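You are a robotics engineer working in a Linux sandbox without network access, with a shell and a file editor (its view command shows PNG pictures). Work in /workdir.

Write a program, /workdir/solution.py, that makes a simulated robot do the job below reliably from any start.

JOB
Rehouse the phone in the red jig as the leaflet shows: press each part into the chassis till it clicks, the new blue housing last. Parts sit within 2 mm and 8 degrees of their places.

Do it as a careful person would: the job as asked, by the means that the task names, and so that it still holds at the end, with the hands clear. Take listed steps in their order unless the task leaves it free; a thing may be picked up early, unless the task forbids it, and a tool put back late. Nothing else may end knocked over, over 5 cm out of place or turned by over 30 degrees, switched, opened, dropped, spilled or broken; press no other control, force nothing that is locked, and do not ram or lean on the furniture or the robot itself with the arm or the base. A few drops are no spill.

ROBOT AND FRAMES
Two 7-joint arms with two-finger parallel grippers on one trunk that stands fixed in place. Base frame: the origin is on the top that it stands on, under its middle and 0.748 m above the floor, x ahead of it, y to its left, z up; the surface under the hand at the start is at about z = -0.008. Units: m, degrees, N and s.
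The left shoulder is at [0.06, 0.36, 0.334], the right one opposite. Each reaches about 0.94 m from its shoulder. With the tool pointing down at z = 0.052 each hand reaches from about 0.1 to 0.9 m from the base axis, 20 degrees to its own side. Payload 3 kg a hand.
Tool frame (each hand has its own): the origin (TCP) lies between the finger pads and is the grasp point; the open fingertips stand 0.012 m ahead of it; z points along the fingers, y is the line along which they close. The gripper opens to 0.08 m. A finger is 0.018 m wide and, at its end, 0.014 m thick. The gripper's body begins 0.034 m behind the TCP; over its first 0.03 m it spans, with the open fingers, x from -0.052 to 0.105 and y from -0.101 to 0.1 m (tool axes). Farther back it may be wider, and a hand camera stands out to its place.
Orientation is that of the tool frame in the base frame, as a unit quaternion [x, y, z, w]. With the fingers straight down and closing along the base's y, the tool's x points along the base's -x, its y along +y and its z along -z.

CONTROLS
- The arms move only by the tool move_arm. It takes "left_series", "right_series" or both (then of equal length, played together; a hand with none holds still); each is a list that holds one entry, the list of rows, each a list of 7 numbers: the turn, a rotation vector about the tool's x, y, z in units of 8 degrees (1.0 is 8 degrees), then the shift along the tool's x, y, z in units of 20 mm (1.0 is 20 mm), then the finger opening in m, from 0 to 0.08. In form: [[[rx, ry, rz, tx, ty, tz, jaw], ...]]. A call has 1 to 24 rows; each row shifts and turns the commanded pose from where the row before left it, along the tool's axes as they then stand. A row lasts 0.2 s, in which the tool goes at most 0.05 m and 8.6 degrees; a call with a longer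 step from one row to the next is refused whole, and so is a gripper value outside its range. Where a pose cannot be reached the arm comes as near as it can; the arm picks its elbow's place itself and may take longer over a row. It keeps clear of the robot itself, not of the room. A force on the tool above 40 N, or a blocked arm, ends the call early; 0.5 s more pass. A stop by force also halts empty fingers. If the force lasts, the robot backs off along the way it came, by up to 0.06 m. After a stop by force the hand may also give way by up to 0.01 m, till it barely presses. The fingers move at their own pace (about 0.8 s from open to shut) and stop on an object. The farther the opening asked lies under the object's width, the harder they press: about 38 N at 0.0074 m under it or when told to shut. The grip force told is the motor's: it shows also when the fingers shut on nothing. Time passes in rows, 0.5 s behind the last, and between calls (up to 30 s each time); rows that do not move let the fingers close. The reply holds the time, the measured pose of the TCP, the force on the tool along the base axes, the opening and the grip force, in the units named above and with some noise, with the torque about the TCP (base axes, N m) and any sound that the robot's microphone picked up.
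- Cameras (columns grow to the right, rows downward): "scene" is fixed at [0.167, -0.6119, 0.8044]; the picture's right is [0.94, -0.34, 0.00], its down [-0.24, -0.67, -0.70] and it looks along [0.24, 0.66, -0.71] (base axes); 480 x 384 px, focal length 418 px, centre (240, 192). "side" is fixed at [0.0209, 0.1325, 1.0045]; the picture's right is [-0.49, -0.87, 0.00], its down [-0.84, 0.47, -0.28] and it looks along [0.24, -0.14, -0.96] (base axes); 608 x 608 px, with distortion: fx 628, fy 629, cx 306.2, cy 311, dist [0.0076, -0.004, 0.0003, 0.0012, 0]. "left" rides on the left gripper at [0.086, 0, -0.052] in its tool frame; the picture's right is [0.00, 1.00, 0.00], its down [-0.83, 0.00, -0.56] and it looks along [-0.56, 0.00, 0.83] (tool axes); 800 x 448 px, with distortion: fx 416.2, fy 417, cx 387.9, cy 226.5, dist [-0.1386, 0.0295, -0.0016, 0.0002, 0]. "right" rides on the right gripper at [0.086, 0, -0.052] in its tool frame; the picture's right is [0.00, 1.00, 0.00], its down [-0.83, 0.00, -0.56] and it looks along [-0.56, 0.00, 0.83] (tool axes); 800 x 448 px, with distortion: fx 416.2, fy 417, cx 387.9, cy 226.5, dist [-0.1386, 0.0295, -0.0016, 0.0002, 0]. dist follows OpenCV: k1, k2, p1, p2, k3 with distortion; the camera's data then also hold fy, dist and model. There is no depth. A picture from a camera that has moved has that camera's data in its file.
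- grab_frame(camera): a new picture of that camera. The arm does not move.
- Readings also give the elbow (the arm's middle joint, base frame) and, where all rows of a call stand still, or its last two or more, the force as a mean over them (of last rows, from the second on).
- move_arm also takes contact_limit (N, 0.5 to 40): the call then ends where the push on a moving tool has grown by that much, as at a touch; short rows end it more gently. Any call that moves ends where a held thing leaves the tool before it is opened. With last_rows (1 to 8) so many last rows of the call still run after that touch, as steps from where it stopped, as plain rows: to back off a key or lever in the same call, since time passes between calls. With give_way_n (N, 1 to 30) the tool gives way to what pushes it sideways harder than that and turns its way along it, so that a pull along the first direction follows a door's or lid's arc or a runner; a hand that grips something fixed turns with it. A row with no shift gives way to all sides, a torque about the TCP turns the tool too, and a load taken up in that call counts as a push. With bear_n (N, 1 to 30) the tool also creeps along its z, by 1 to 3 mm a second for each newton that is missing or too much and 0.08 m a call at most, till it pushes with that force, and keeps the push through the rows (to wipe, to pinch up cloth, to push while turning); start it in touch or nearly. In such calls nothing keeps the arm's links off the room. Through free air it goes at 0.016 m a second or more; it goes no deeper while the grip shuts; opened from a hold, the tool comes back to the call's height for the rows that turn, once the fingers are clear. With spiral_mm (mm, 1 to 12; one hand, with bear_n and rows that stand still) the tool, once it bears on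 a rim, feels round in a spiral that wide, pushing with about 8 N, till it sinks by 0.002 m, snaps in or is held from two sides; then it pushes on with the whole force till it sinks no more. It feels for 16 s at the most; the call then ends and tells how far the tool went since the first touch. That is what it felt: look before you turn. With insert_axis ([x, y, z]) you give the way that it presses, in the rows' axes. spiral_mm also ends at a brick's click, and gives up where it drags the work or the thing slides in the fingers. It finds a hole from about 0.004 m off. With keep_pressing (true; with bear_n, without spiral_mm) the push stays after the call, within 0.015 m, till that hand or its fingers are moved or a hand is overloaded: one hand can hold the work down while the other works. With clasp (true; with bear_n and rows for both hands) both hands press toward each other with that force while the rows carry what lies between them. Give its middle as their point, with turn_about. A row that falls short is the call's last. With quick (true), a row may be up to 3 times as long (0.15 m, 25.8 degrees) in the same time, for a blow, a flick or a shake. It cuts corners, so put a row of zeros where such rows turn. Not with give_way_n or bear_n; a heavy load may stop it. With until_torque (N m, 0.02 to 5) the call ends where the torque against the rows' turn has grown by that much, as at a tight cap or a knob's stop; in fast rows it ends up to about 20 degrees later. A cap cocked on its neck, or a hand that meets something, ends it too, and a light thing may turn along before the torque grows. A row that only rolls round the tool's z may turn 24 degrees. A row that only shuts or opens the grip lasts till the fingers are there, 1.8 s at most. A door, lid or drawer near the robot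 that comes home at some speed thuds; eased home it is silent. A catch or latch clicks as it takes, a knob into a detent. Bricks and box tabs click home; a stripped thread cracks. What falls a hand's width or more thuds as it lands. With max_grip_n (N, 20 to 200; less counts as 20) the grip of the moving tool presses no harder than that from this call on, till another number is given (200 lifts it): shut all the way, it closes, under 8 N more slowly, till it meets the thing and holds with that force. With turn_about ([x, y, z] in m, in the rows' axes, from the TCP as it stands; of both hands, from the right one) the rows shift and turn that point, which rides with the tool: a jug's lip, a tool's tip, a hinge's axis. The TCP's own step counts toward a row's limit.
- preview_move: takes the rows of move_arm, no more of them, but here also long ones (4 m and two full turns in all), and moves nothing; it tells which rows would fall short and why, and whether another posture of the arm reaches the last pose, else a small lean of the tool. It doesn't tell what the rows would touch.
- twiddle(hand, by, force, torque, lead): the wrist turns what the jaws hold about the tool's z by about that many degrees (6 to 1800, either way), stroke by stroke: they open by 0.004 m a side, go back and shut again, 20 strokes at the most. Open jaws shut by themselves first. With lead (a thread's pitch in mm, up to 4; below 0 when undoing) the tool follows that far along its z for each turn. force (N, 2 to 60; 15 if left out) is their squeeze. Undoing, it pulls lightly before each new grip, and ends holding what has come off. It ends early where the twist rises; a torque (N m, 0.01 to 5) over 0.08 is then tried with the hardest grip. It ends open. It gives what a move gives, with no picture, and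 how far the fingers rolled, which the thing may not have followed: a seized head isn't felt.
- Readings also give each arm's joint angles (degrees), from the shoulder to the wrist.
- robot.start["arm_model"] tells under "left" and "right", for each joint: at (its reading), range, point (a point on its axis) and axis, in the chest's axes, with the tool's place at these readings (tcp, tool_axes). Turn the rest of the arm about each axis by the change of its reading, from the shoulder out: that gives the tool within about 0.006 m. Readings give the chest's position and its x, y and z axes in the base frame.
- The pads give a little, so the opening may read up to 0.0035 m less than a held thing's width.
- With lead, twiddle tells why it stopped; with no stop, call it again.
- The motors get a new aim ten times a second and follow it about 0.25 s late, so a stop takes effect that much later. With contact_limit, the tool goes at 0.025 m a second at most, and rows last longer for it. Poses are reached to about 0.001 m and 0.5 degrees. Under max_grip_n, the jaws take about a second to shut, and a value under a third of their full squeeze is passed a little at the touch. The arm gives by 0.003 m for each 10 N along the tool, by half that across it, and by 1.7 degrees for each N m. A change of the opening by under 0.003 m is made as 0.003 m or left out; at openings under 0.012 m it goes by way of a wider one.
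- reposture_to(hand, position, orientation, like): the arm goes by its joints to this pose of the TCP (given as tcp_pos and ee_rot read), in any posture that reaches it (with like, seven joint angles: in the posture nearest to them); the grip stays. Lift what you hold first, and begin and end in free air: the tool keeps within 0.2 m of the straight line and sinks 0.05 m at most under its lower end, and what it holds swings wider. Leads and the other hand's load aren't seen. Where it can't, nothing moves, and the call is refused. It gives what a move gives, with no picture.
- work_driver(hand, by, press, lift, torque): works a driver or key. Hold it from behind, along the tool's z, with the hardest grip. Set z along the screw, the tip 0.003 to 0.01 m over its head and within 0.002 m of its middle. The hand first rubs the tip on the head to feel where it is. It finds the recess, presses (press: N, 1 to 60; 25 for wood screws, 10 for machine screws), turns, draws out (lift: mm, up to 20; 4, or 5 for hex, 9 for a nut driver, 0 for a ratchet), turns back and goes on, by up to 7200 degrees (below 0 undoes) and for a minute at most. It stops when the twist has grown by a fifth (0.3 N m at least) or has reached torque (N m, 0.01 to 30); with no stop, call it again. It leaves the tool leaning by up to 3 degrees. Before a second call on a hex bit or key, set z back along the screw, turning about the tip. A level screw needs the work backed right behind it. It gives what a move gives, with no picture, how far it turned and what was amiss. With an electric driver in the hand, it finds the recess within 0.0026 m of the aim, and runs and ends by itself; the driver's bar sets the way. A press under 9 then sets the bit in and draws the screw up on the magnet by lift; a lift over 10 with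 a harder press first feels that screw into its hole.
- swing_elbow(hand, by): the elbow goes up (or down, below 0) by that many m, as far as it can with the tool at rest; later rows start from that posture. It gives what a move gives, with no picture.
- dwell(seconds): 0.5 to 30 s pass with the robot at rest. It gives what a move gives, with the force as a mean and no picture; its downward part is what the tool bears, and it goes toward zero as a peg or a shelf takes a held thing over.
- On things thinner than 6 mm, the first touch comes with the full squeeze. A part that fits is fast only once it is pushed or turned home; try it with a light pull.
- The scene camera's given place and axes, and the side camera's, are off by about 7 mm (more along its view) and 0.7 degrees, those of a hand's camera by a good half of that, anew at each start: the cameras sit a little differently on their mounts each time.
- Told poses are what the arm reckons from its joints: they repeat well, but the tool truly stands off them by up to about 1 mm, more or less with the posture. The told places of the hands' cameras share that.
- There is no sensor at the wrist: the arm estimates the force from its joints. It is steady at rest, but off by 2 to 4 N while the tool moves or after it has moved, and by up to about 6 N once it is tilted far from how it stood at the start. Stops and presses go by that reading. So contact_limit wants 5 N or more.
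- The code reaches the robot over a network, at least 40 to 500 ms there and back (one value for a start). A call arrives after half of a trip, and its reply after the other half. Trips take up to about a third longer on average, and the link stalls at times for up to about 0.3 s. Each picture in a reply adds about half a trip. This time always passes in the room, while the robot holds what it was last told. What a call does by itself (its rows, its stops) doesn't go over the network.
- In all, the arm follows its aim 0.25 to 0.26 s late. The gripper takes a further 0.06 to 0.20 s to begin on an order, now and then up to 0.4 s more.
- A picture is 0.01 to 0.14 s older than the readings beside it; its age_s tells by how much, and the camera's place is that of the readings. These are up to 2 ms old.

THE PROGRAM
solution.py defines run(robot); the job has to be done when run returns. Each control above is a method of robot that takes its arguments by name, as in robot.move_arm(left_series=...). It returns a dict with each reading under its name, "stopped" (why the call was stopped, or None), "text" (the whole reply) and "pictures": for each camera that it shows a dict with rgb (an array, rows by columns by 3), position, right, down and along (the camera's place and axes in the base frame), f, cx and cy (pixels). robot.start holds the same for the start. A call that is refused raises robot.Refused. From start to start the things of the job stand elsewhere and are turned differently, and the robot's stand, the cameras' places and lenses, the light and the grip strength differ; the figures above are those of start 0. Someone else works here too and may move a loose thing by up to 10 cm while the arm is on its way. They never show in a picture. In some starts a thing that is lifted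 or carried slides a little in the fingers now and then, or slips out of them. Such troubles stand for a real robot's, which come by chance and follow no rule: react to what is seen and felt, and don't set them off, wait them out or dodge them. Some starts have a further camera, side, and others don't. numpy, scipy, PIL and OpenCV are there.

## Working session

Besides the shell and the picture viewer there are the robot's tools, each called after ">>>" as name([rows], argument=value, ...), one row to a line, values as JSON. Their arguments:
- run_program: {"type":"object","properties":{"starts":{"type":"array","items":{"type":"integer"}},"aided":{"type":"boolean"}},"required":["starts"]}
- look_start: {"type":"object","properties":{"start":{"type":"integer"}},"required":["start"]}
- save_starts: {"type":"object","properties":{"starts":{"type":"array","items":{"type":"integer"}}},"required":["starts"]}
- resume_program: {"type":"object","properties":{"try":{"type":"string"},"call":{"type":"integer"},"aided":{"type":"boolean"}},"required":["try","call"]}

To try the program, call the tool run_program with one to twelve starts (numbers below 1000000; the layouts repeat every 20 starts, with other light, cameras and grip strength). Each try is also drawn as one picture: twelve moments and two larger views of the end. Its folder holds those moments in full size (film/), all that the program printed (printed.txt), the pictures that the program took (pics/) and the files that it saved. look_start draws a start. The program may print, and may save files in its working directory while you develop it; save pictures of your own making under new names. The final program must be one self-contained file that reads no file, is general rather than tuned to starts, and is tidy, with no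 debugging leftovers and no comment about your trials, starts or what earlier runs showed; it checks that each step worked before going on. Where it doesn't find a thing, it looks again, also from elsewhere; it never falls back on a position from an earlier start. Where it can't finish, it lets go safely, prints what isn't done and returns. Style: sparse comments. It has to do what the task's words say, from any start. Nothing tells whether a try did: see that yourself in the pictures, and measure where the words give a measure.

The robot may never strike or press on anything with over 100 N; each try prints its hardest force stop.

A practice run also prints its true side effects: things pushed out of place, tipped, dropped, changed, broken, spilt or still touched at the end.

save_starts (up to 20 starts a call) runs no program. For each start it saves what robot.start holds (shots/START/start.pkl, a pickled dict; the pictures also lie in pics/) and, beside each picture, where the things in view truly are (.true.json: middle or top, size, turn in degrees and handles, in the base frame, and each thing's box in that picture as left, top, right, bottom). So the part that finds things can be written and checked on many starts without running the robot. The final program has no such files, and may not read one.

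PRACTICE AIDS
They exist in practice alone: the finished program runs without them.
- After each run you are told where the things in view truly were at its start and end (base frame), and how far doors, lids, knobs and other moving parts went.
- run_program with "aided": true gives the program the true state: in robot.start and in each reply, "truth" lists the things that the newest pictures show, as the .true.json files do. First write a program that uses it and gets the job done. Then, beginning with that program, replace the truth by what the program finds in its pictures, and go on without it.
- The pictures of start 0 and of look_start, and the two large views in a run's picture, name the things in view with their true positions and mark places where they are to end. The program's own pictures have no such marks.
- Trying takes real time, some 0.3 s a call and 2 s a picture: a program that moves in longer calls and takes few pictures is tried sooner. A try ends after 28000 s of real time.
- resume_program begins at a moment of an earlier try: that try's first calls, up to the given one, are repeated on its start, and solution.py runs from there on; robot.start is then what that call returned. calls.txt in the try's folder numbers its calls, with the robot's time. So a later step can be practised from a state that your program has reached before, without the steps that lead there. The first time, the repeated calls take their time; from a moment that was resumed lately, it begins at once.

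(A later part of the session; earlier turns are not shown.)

```bash
cd /workdir; cut -c1-140 runs/004_start0/printed.txt | head -64; python3 -c "
import pickle,cv2,numpy as np
L=pickle.load(open('runs/004_start0/log.pkl','rb'))
print([(i,l['tag']) for i,l in enumerate(L)])
im=[cv2.cvtColor(l['pic']['rgb'],cv2.COLOR_RGB2BGR)[::-1,::-1] for l in L]
def sheet(n,ix): cv2.imwrite(n,np.vstack([np.hstack([im[ix[i]],im[ix[i+1]]]) for i in range(0,len(ix),2)]))
sheet('v/a.png',[3,4,5,11,12,16]); sheet('v/b.png',[26,27,28,29,30,31])
"
```

```text
right go [ 0.4  -0.25  0.33] err [-0.4 -0.4  0. ] [-0.12 -0.23 -0.  ] f [ 0.5  1.2 -0.7] pics []
right go [ 0.35 -0.35  0.33] err [ 0.1  0.2 -0.1] [-0.34  0.    0.23] f [-0.2  0.2  0.7] pics []
left go [0.4  0.27 0.35] err [-0.4  0.3  0.3] [-0.11 -0.11 -0.23] f [ 0.5 -1.3 -1.3] pics []
left go [0.3  0.15 0.15] err [-1.3 -0.5  0.3] [0.   0.23 0.23] f [ 1.9 -0.1 -0.9] pics []
small moves
[0.2991 0.1495 0.1507] [0.003, 1.0, -0.001, -0.003] [ 1.4 -0.2 -0.6]
[0.2991 0.1495 0.1507] [0.003, 1.0, -0.001, -0.003] [ 1.3 -0.4 -0.6]
[0.2991 0.1495 0.1507] [0.003, 1.0, -0.001, -0.003] [ 1.4 -0.3 -0.4]
0 0.2 [0. 0. 0.] [0.2991 0.1495 0.1507] [0.003, 1.0, -0.001, -0.003] [ 1.2 -0.4 -0.5]
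0 0.2 [0. 0. 0.] [0.2991 0.1495 0.1507] [0.003, 1.0, -0.001, -0.003] [ 1.3 -0.2 -0.5]
0 0.2 [0. 0. 0.] [0.2991 0.1495 0.1507] [0.003, 1.0, -0.001, -0.003] [ 1.5 -0.4 -0.5]
0 0.2 [0. 0. 0.] [0.2991 0.1495 0.1507] [0.003, 1.0, -0.001, -0.003] [ 1.3 -0.4 -0.5]
0 -0.2 [0. 0. 0.] [0.2991 0.1495 0.1507] [0.003, 1.0, -0.001, -0.003] [ 1.3 -0.4 -0.5]
0 -0.2 [0. 0. 0.] [0.2991 0.1495 0.1507] [0.003, 1.0, -0.001, -0.003] [ 1.3 -0.3 -0.5]
0 -0.2 [0. 0. 0.] [0.2991 0.1495 0.1507] [0.003, 1.0, -0.001, -0.003] [ 1.4 -0.4 -0.5]
0 -0.2 [0. 0. 0.] [0.2991 0.1495 0.1507] [0.003, 1.0, -0.001, -0.003] [ 1.3 -0.4 -0.4]
0 1 [0. 0. 0.] [0.2991 0.1495 0.1507] [0.003, 1.0, -0.001, -0.003] [ 1.3 -0.4 -0.6]
0 -1 [0. 0. 0.] [0.2991 0.1495 0.1507] [0.003, 1.0, -0.001, -0.003] [ 1.4 -0.4 -0.5]
0 3 [ 2.6  -0.52  0.22] [0.2965 0.149  0.1505] [0.003, 1.0, -0.001, -0.003] [ 0.4  0.7 -1.3]
0 -3 [-2.5   0.51 -0.02] [0.299  0.1495 0.1505] [0.002, 1.0, -0.001, -0.003] [-0.1  0.5 -1.1]
1 0.2 [ 0.1 -0.   0. ] [0.2989 0.1495 0.1505] [0.003, 1.0, -0.001, -0.003] [-0.1  0.5 -1. ]
1 0.2 [0. 0. 0.] [0.2989 0.1495 0.1505] [0.003, 1.0, -0.001, -0.003] [ 0.   0.6 -1.1]
1 0.2 [-0.39  0.9  -0.1 ] [0.2993 0.1504 0.1506] [0.003, 1.0, -0.001, -0.003] [-0.2  0.8 -1.2]
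1 0.2 [ 0.  -0.  -0.1] [0.2993 0.1504 0.1507] [0.003, 1.0, -0.001, -0.003] [-0.2  0.8 -1.3]
1 -0.2 [0. 0. 0.] [0.2993 0.1504 0.1507] [0.003, 1.0, -0.001, -0.003] [-0.1  0.8 -1.3]
1 -0.2 [0. 0. 0.] [0.2993 0.1504 0.1507] [0.003, 1.0, -0.001, -0.003] [-0.2  0.8 -1.2]
1 -0.2 [ 0.19 -1.2   0.1 ] [0.2991 0.1492 0.1506] [0.003, 1.0, -0.001, -0.003] [ 0.5 -0.6 -0.7]
1 -0.2 [ 0.   0.1 -0. ] [0.2991 0.1493 0.1506] [0.003, 1.0, -0.001, -0.003] [ 0.5 -0.5 -0.8]
1 1 [-0.29  1.2   0.2 ] [0.2994 0.1505 0.1504] [0.003, 1.0, -0.001, -0.003] [ 0.5 -0.4 -0.6]
1 -1 [ 0.49 -1.   -0.1 ] [0.2989 0.1495 0.1505] [0.003, 1.0, -0.001, -0.003] [-0.4  0.5 -1.4]
1 3 [-0.69  2.4   0.19] [0.2996 0.1519 0.1503] [0.003, 1.0, -0.001, -0.003] [ 1.3  0.2 -2.7]
1 -3 [ 0.39 -1.9  -0.19] [0.2992 0.15   0.1505] [0.003, 1.0, -0.001, -0.003] [ 1.8 -0.6 -1. ]
2 0.2 [0.1 0.1 0.1] [0.2991 0.1501 0.1504] [0.003, 1.0, -0.001, -0.003] [ 1.8 -0.6 -0.9]
2 0.2 [-0.1  0.  -0. ] [0.2992 0.1501 0.1504] [0.003, 1.0, -0.001, -0.003] [ 1.9 -0.6 -0.9]
2 0.2 [-0.81 -1.3   0.5 ] [0.3    0.1488 0.1499] [0.002, 1.0, -0.001, -0.002] [0.3 0.6 0.1]
2 0.2 [0.2 0.1 0.1] [0.2998 0.1489 0.1498] [0.003, 1.0, -0.001, -0.003] [0.4 0.4 0. ]
2 -0.2 [0. 0. 0.] [0.2998 0.1489 0.1498] [0.003, 1.0, -0.001, -0.003] [0.3 0.4 0. ]
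2 -0.2 [0. 0. 0.] [0.2998 0.1489 0.1498] [0.003, 1.0, -0.001, -0.003] [0.4 0.5 0. ]
2 -0.2 [0. 0. 0.] [0.2998 0.1489 0.1498] [0.003, 1.0, -0.001, -0.003] [0.4 0.4 0. ]
2 -0.2 [0. 0. 0.] [0.2998 0.1489 0.1498] [0.003, 1.0, -0.001, -0.003] [0.3 0.4 0. ]
2 1 [0. 0. 0.] [0.2998 0.1489 0.1498] [0.003, 1.0, -0.001, -0.003] [0.3 0.4 0. ]
2 -1 [0. 0. 0.] [0.2998 0.1489 0.1498] [0.003, 1.0, -0.001, -0.003] [0.4 0.4 0. ]
2 3 [0.19 0.3  2.3 ] [0.2996 0.1492 0.1475] [0.003, 1.0, -0.001, -0.003] [0.7 0.5 0.3]
2 -3 [ 0.31 -0.01 -2.9 ] [0.2993 0.1492 0.1504] [0.003, 1.0, -0.002, -0.002] [ 0.5 -0.4  0.2]
left go [0.329  0.0054 0.0848] err [ 0.63  0.59 -0.5 ] [ 0.14  0.   -0.19] f [-0.7 -1.5 -2. ] pics []
left go [0.3044 0.0028 0.0848] err [ 0.3  -0.53  0.11] [-0.31  0.06 -0.17] f [ 0.3  0.  -0.7] pics []
left go [ 0.3075 -0.0162  0.0733] err [-0.17  0.18 -0.06] [-0.03 -0.52  0.1 ] f [ 0.9  0.  -1. ] pics []
left go [ 0.2914 -0.041   0.0448] err [0.39 0.17 0.2 ] [0.16 0.11 0.11] f [ 0.3 -1.  -2.6] pics []
left go [ 0.2898 -0.0257  0.0495] err [-0.31 -0.31  0.42] [-0.15  0.31  0.21] f [ 0.9 -1.8 -2. ] pics []
left go [ 0.2899 -0.0261  0.041 ] err [-0.05  0.12 -0.14] [ 0.02 -0.32 -0.  ] f [ 0.7 -0.7 -0.1] pics []
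left go [ 0.2661 -0.0239  0.0707] err [ 0.38  0.38 -0.48] [ 0.1   0.01 -0.17] f [ 2.5 -1.6 -1.7] pics []
left go [ 0.2929 -0.0039  0.0701] err [-0.8  -0.35  0.84] [-0.11  0.04  0.13] f [ 1.4 -0.9 -0.2] pics []
left go [0.2835 0.0006 0.0704] err [ 0.42  0.07 -0.32] [ 0.04  0.35 -0.1 ] f [ 1.2 -0.1 -0.7] pics []
left go [0.3042 0.0215 0.0733] err [ 0.22 -0.57  0.24] [ 0.08 -0.12  0.32] f [ 1.   0.1 -1.5] pics []
left go [0.2828 0.0405 0.0427] err [-0.55 -0.22  0.64] [ 0.19 -0.37 -0.07] f [1.3 0.7 0.1] pics []
left go [0.2841 0.0281 0.041 ] err [-0.55 -0.12 -0.44] [-0.33  0.14 -0.08] f [ 0.4  0.9 -0.7] pics []
left go [0.37   0.0097 0.03  ] err [ 0.2  -0.12 -0.5 ] [ 0.24 -0.22  0.27] f [ 0.2 -0.2 -1.2] pics []
left go [0.345  0.0071 0.03  ] err [0.1  0.31 0.3 ] [-0.01  0.23 -0.31] f [1.2 0.  0.2] pics []
left go [0.32   0.0045 0.03  ] err [ 0.   -0.47 -0.4 ] [ 0.24 -0.22  0.16] f [ 1.2  0.6 -0.1] pics []
left go [0.295  0.0018 0.03  ] err [0.   0.26 0.5 ] [-0.46 -0.02  0.27] f [ 1.1  0.  -1.2] pics []
left go [ 0.27   -0.0008  0.03  ] err [-0.3  -0.52 -0.1 ] [-0.13  0.22 -0.31] f [ 1.1  0.3 -0.9] pics []
left go [0.3  0.1  0.12] err [-0.4  0.1 -0.3] [ 0.11 -0.23  0.  ] f [ 0.9  0.3 -0.2] pics []
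left go [0.3833 0.122  0.043 ] err [ 0.33  0.8  -0.04] [0.23 0.   0.11] f [ 0.7 -0.2 -0.3] pics []
left go [0.3803 0.172  0.043 ] err [-0.17 -0.5   0.16] [0.23 0.   0.11] f [ 0.6 -0.4  0.2] pics []
[(0, 'jig'), (1, 'jig'), (2, 'jig'), (3, 'jig'), (4, 'jig'), (5, 'jig'), (6, 'jig'), (7, 'jig'), (8, 'jig'), (9, 'jig'), (10, 'jig'), (11, 'jig'), (12, 'jig'), (13, 'jig'), (14, 'jig'), (15, 'jig'), (16, 'jig'), (17, 'jack'), (18, 'ear'), (19, 'speaker'), (20, 'strip'), (21, 'green'), (22, 'green'), (23, 'motor'), (24, 'camera'), (25, 'strip'), (26, 'leaf'), (27, 'leaf'), (28, 'leaf'), (29, 'leaf'), (30, 'leaf'), (31, 'leaf'), (32, 'logic'), (33, 'logic'), (34, 'shield'), (35, 'shield'), (36, 'battery'), (37, 'battery'), (38, 'housing'), (39, 'housing')]
```

View /workdir/v/a.png

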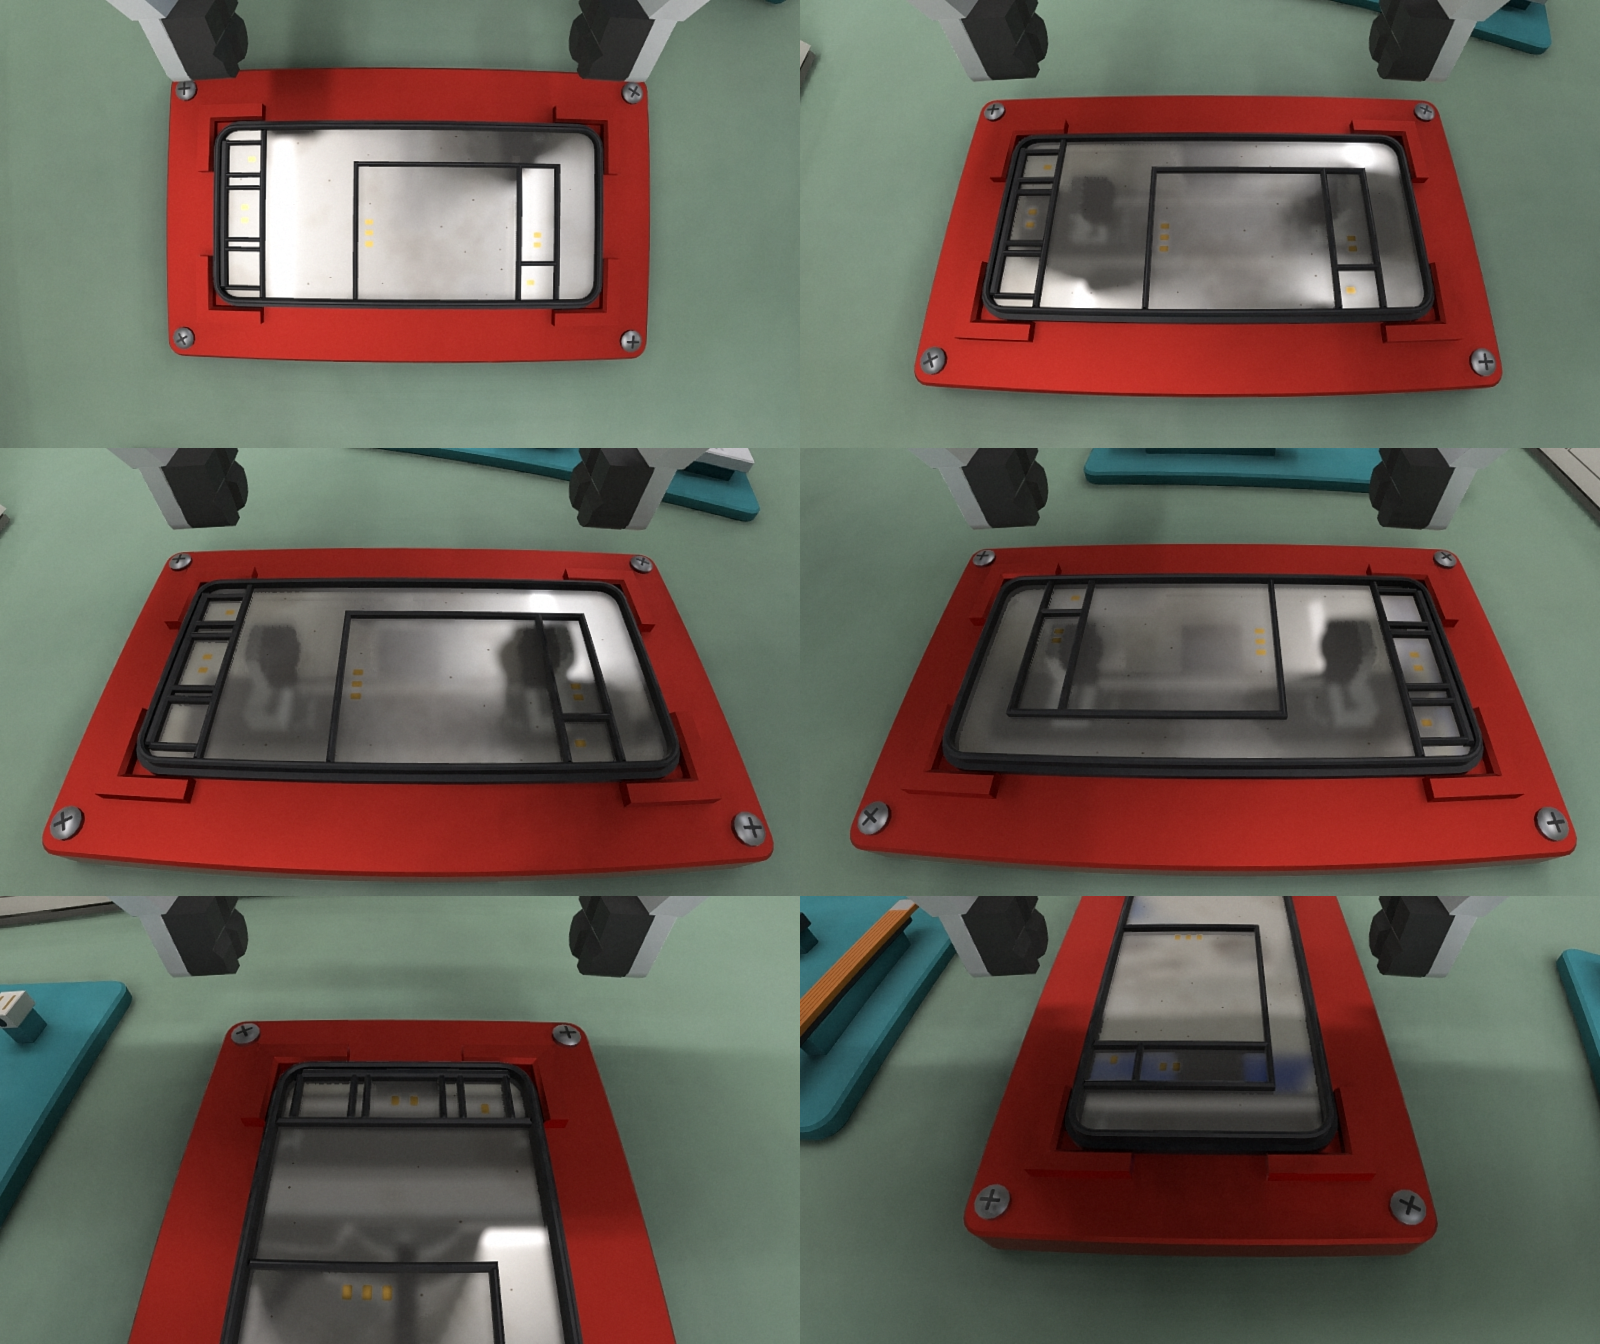

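View /workdir/v/b.png

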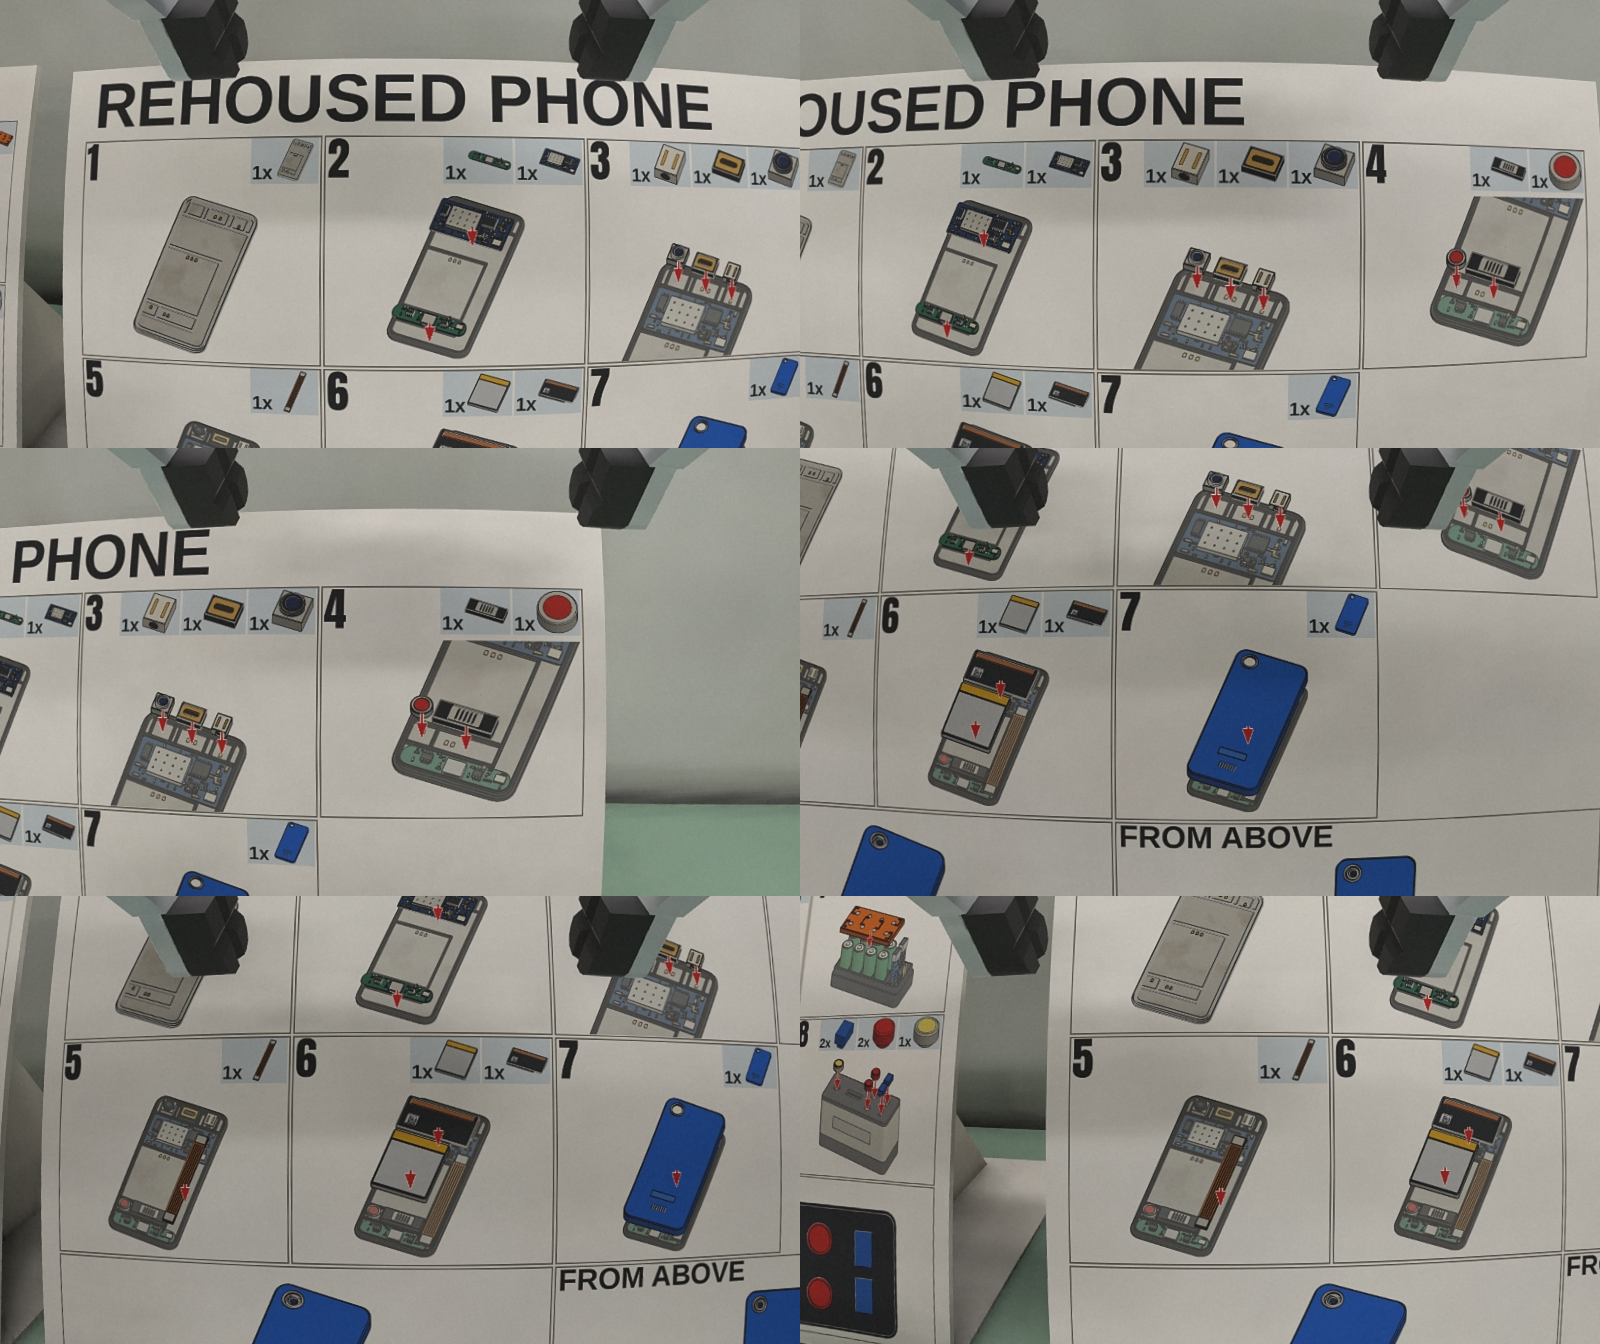

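```bash
cd /workdir; cat > dev/vis.py <<'E'
import pickle,cv2,numpy as np
from scipy.spatial.transform import Rotation as Rot
class View:
    def __init__(s,pic,corr=None):
        s.pic=pic; s.rgb=pic['rgb']; s.img=s.rgb.astype(np.float32)
        M=np.array([pic['right'],pic['down'],pic['along']]).T
        u,_,vt=np.linalg.svd(M); s.R0=u@vt; s.c0=np.array(pic['position'])*1000
        s.f=np.array([pic['f'],pic.get('fy',pic['f'])]); s.c=np.array([pic['cx'],pic['cy']]); s.k=np.array(pic.get('dist',np.zeros(5)))
        s.set(np.zeros(6) if corr is None else corr)
    def set(s,corr):
        s.R=s.R0@Rot.from_rotvec(corr[3:6],degrees=True).as_matrix(); s.o=s.c0+s.R0@corr[:3]
    def proj(s,P):
        q=(P-s.o)@s.R; z=np.maximum(q[...,2],1); x=q[...,0]/z; y=q[...,1]/z
        k1,k2,p1,p2,k3=s.k; r=x*x+y*y; g=1+r*(k1+r*(k2+r*k3))
        return np.stack([x*g+2*p1*x*y+p2*(r+2*x*x), y*g+p1*(r+2*y*y)+2*p2*x*y],-1)*s.f+s.c
    def rect(s,pose,w,h,res,z=0):
        u=np.arange(-w/2,w/2+1e-6,res); v=np.arange(h/2,-h/2-1e-6,-res)
        U,V=np.meshgrid(u,v); P=place(pose,np.stack([U,V,U*0+z],-1))
        m=s.proj(P).astype(np.float32)
        return cv2.remap(s.rgb,m[...,0],m[...,1],cv2.INTER_CUBIC)
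def place(pose,P):
    a=np.radians(pose[3]); c,s=np.cos(a),np.sin(a)
    return P@np.array([[c,s,0],[-s,c,0],[0,0,1]])+np.asarray(pose[:3])
def save(n,im): cv2.imwrite(n,cv2.cvtColor(np.ascontiguousarray(im),cv2.COLOR_RGB2BGR))
def grid(ims,n):
    h=max(i.shape[0] for i in ims); w=max(i.shape[1] for i in ims)
    ims=[np.pad(i,((0,h-i.shape[0]),(0,w-i.shape[1]),(0,0))) for i in ims]; ims+=[ims[0]*0]*(-len(ims)%n)
    return np.vstack([np.hstack(ims[i:i+n]) for i in range(0,len(ims),n)])
def crop(v,P,w,h,k):
    u=v.proj(np.array(P,float)); c=cv2.getRectSubPix(v.rgb,(w,h),(float(u[0]),float(u[1])))
    return cv2.resize(c,None,fx=k,fy=k,interpolation=cv2.INTER_CUBIC)[::-1,::-1]
E
python3 -c "
import sys;sys.path.insert(0,'dev')
from vis import *
L=pickle.load(open('runs/004_start0/log.pkl','rb'));V=[View(l['pic']) for l in L]
P=dict(jack=(356,122,8),ear=(353,172,7),cam=(351,222,8),mot=(296,219,7),spk=(299,169,7))
a=[crop(V[i],P[n],100,80,4) for i,n in ((17,'jack'),(18,'ear'),(18,'cam'),(19,'mot'),(24,'jack'),(24,'ear'),(24,'cam'),(23,'mot'))]
b=[crop(V[i],p,266,130,3) for i,p in ((19,P['spk']),(21,(242,191,7)),(32,(300,-160,7)),(34,(241,-149,7)))]
save('v/a.png',grid([grid(a,4),grid(b,2)],1))
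a=[cv2.resize(V[i].rgb[::-1,::-1][y:y+220,x:x+260],None,fx=3,fy=3,interpolation=cv2.INTER_CUBIC) for i,x,y in ((31,270,140),(30,290,140),(27,300,150),(28,320,150))]
save('v/b.png',grid(a,2))
"
```

```text
(no output)
```

View /workdir/v/a.png

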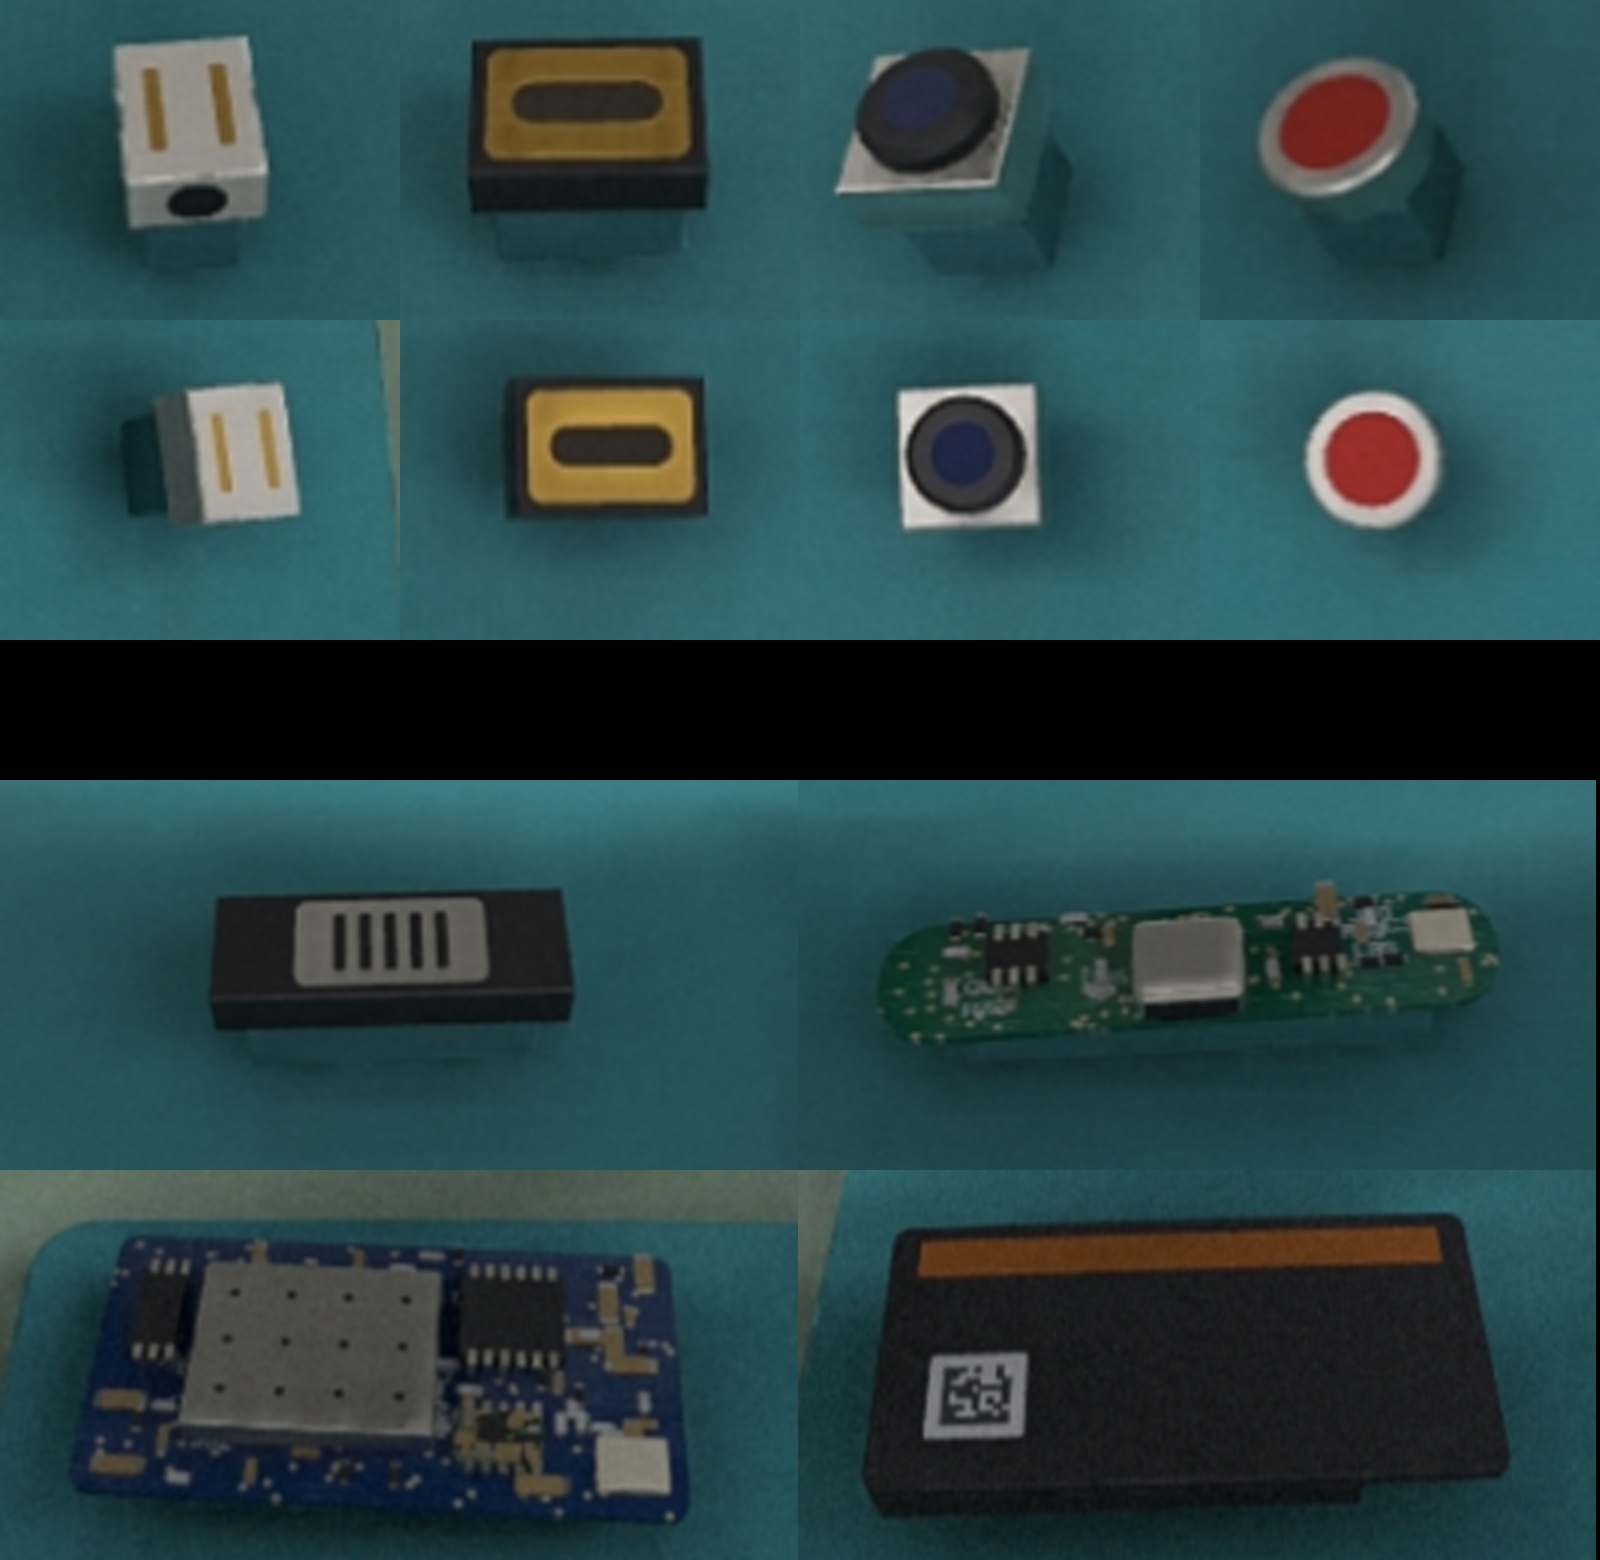

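View /workdir/v/b.png

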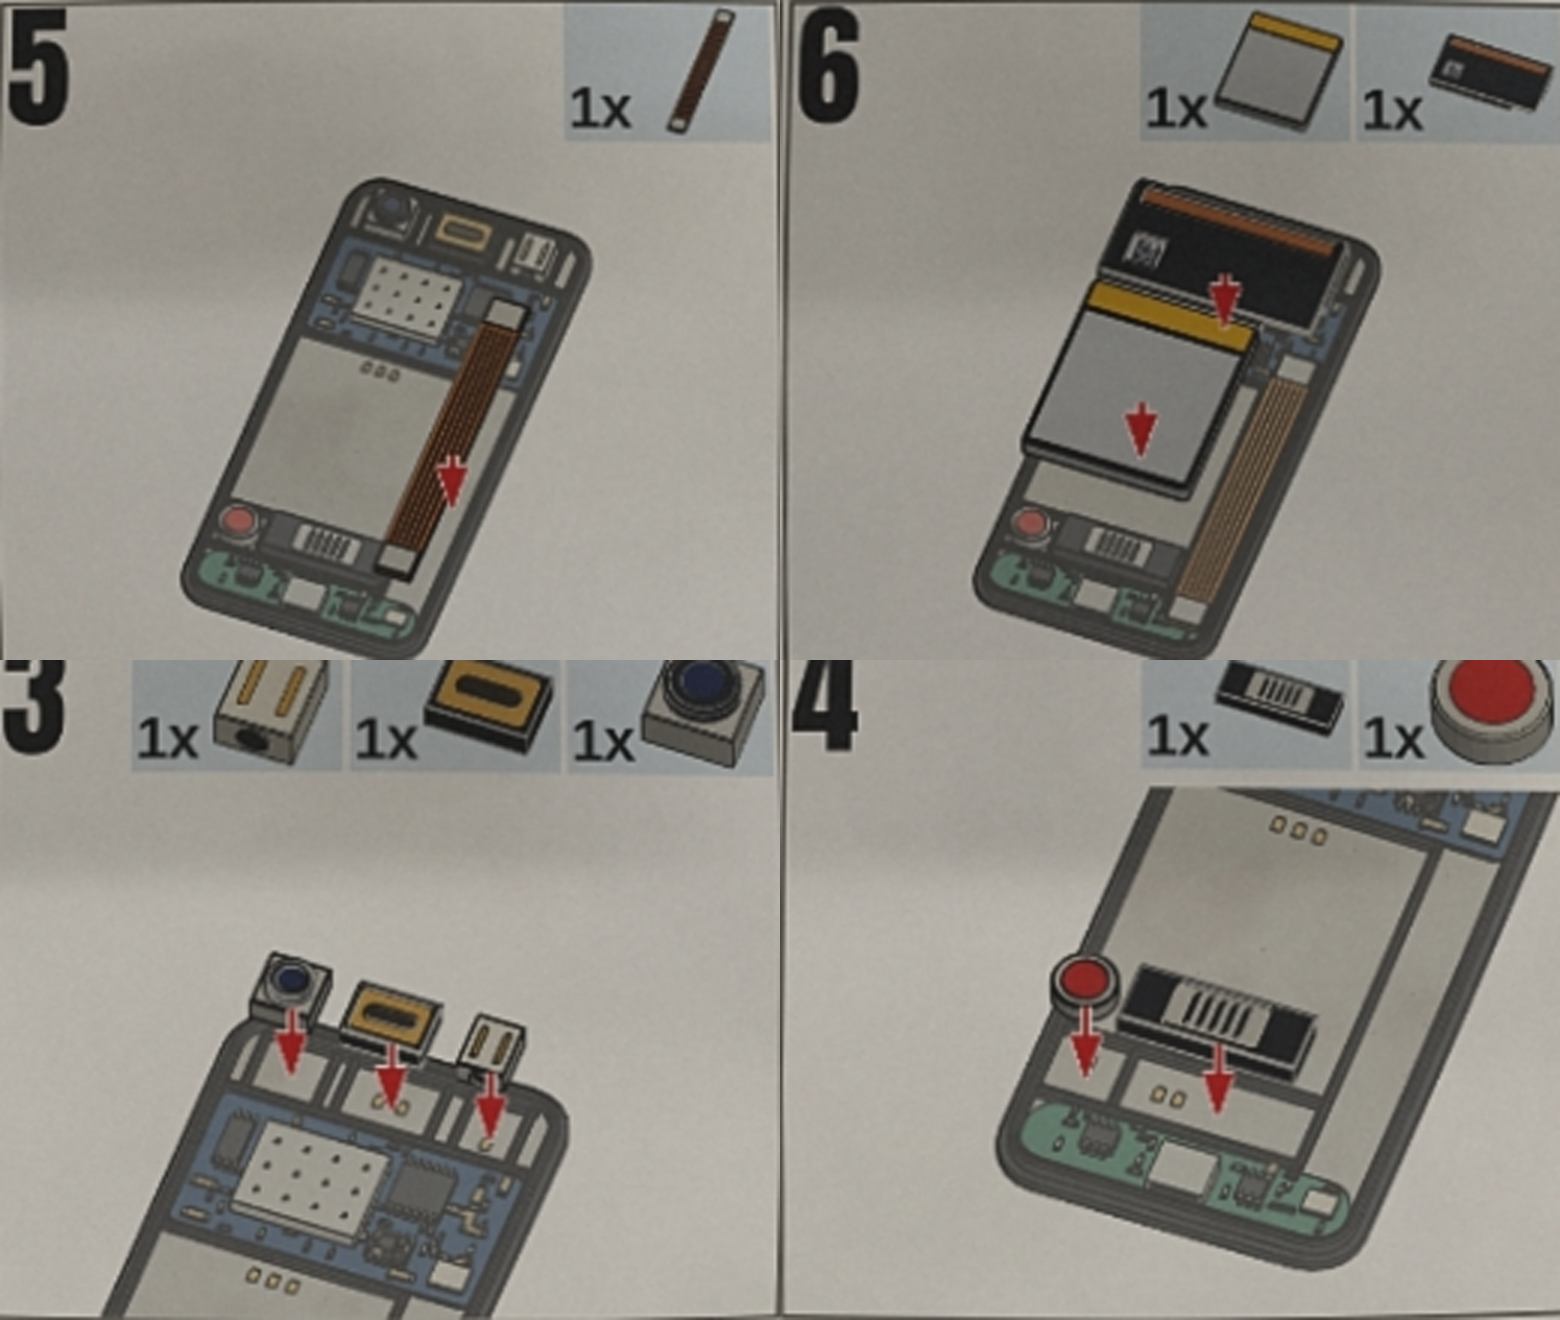

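```bash
cd /workdir; cat >> dev/vis.py <<'E'
def ruled(im,w,h,res,step=5):
    im=np.ascontiguousarray(im)
    for x in np.arange(-(w/2//step)*step,w/2,step):
        u=int(round((x+w/2)/res)); cv2.line(im,(u,0),(u,8),(255,255,0),1); cv2.putText(im,'%g'%x,(u-10,20),0,.35,(255,255,0),1)
        for y in np.arange(-(h/2//step)*step,h/2,step):
            v=int(round((h/2-y)/res)); cv2.circle(im,(u,v),1,(0,255,0),-1)
    for y in np.arange(-(h/2//step)*step,h/2,step):
        v=int(round((h/2-y)/res)); cv2.line(im,(0,v),(8,v),(255,255,0),1); cv2.putText(im,'%g'%y,(10,v+4),0,.35,(255,255,0),1)
    return im
E
cat > dev/m1.py <<'E'
from vis import *
from scipy.optimize import least_squares
L=pickle.load(open('runs/004_start0/log.pkl','rb'));V=[View(l['pic']) for l in L[:17]]
pose=np.array([287,1,2,-84.])
obs=[]
S=np.array([[-1,-1],[1,-1],[1,1],[-1,1]])
for i,v in enumerate(V):
    im=cv2.GaussianBlur(v.img,(0,0),.8)
    red=(im[...,0]-im[...,1])/(im.sum(2)+20)>.15
    n,lab,st,ce=cv2.connectedComponentsWithStats((~red).astype(np.uint8))
    for j,s in enumerate(S):
        u=v.proj(place(pose,np.array([s[0]*42,s[1]*75,0])))
        for k in range(1,n):
            if 80<st[k,4]<1500 and np.linalg.norm(ce[k]-u)<25 and st[k,4]>.65*st[k,2]*st[k,3]: obs.append((i,j,ce[k]))
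print(len(obs))
def res(x):
    for v in V: v.set(x[:6])
    return np.concatenate([V[i].proj(place(x[6:10],np.array([S[j,0]*x[10],S[j,1]*x[11],0])))-c for i,j,c in obs])
r=least_squares(res,np.r_[np.zeros(6),pose,42,75],loss='soft_l1')
np.set_printoptions(precision=2,suppress=True,linewidth=150)
print(r.x,r.fun.std(),np.median(abs(r.fun)))
res(r.x); p=r.x[6:10].copy(); p[3]+=90
save('v/a.png',grid([ruled(V[i].rect(p,165,100,.1,z=4.3),165,100,.1) for i in (3,)],1))
np.save('dev/m1.npy',r.x)
E
python3 dev/m1.py
```

```text
37
[ -0.33  -0.51   6.29   0.39  -0.09   0.19 286.8    1.45   3.02 -84.64  40.27  72.51] 2.2539873317493093 0.4310188252737106
```

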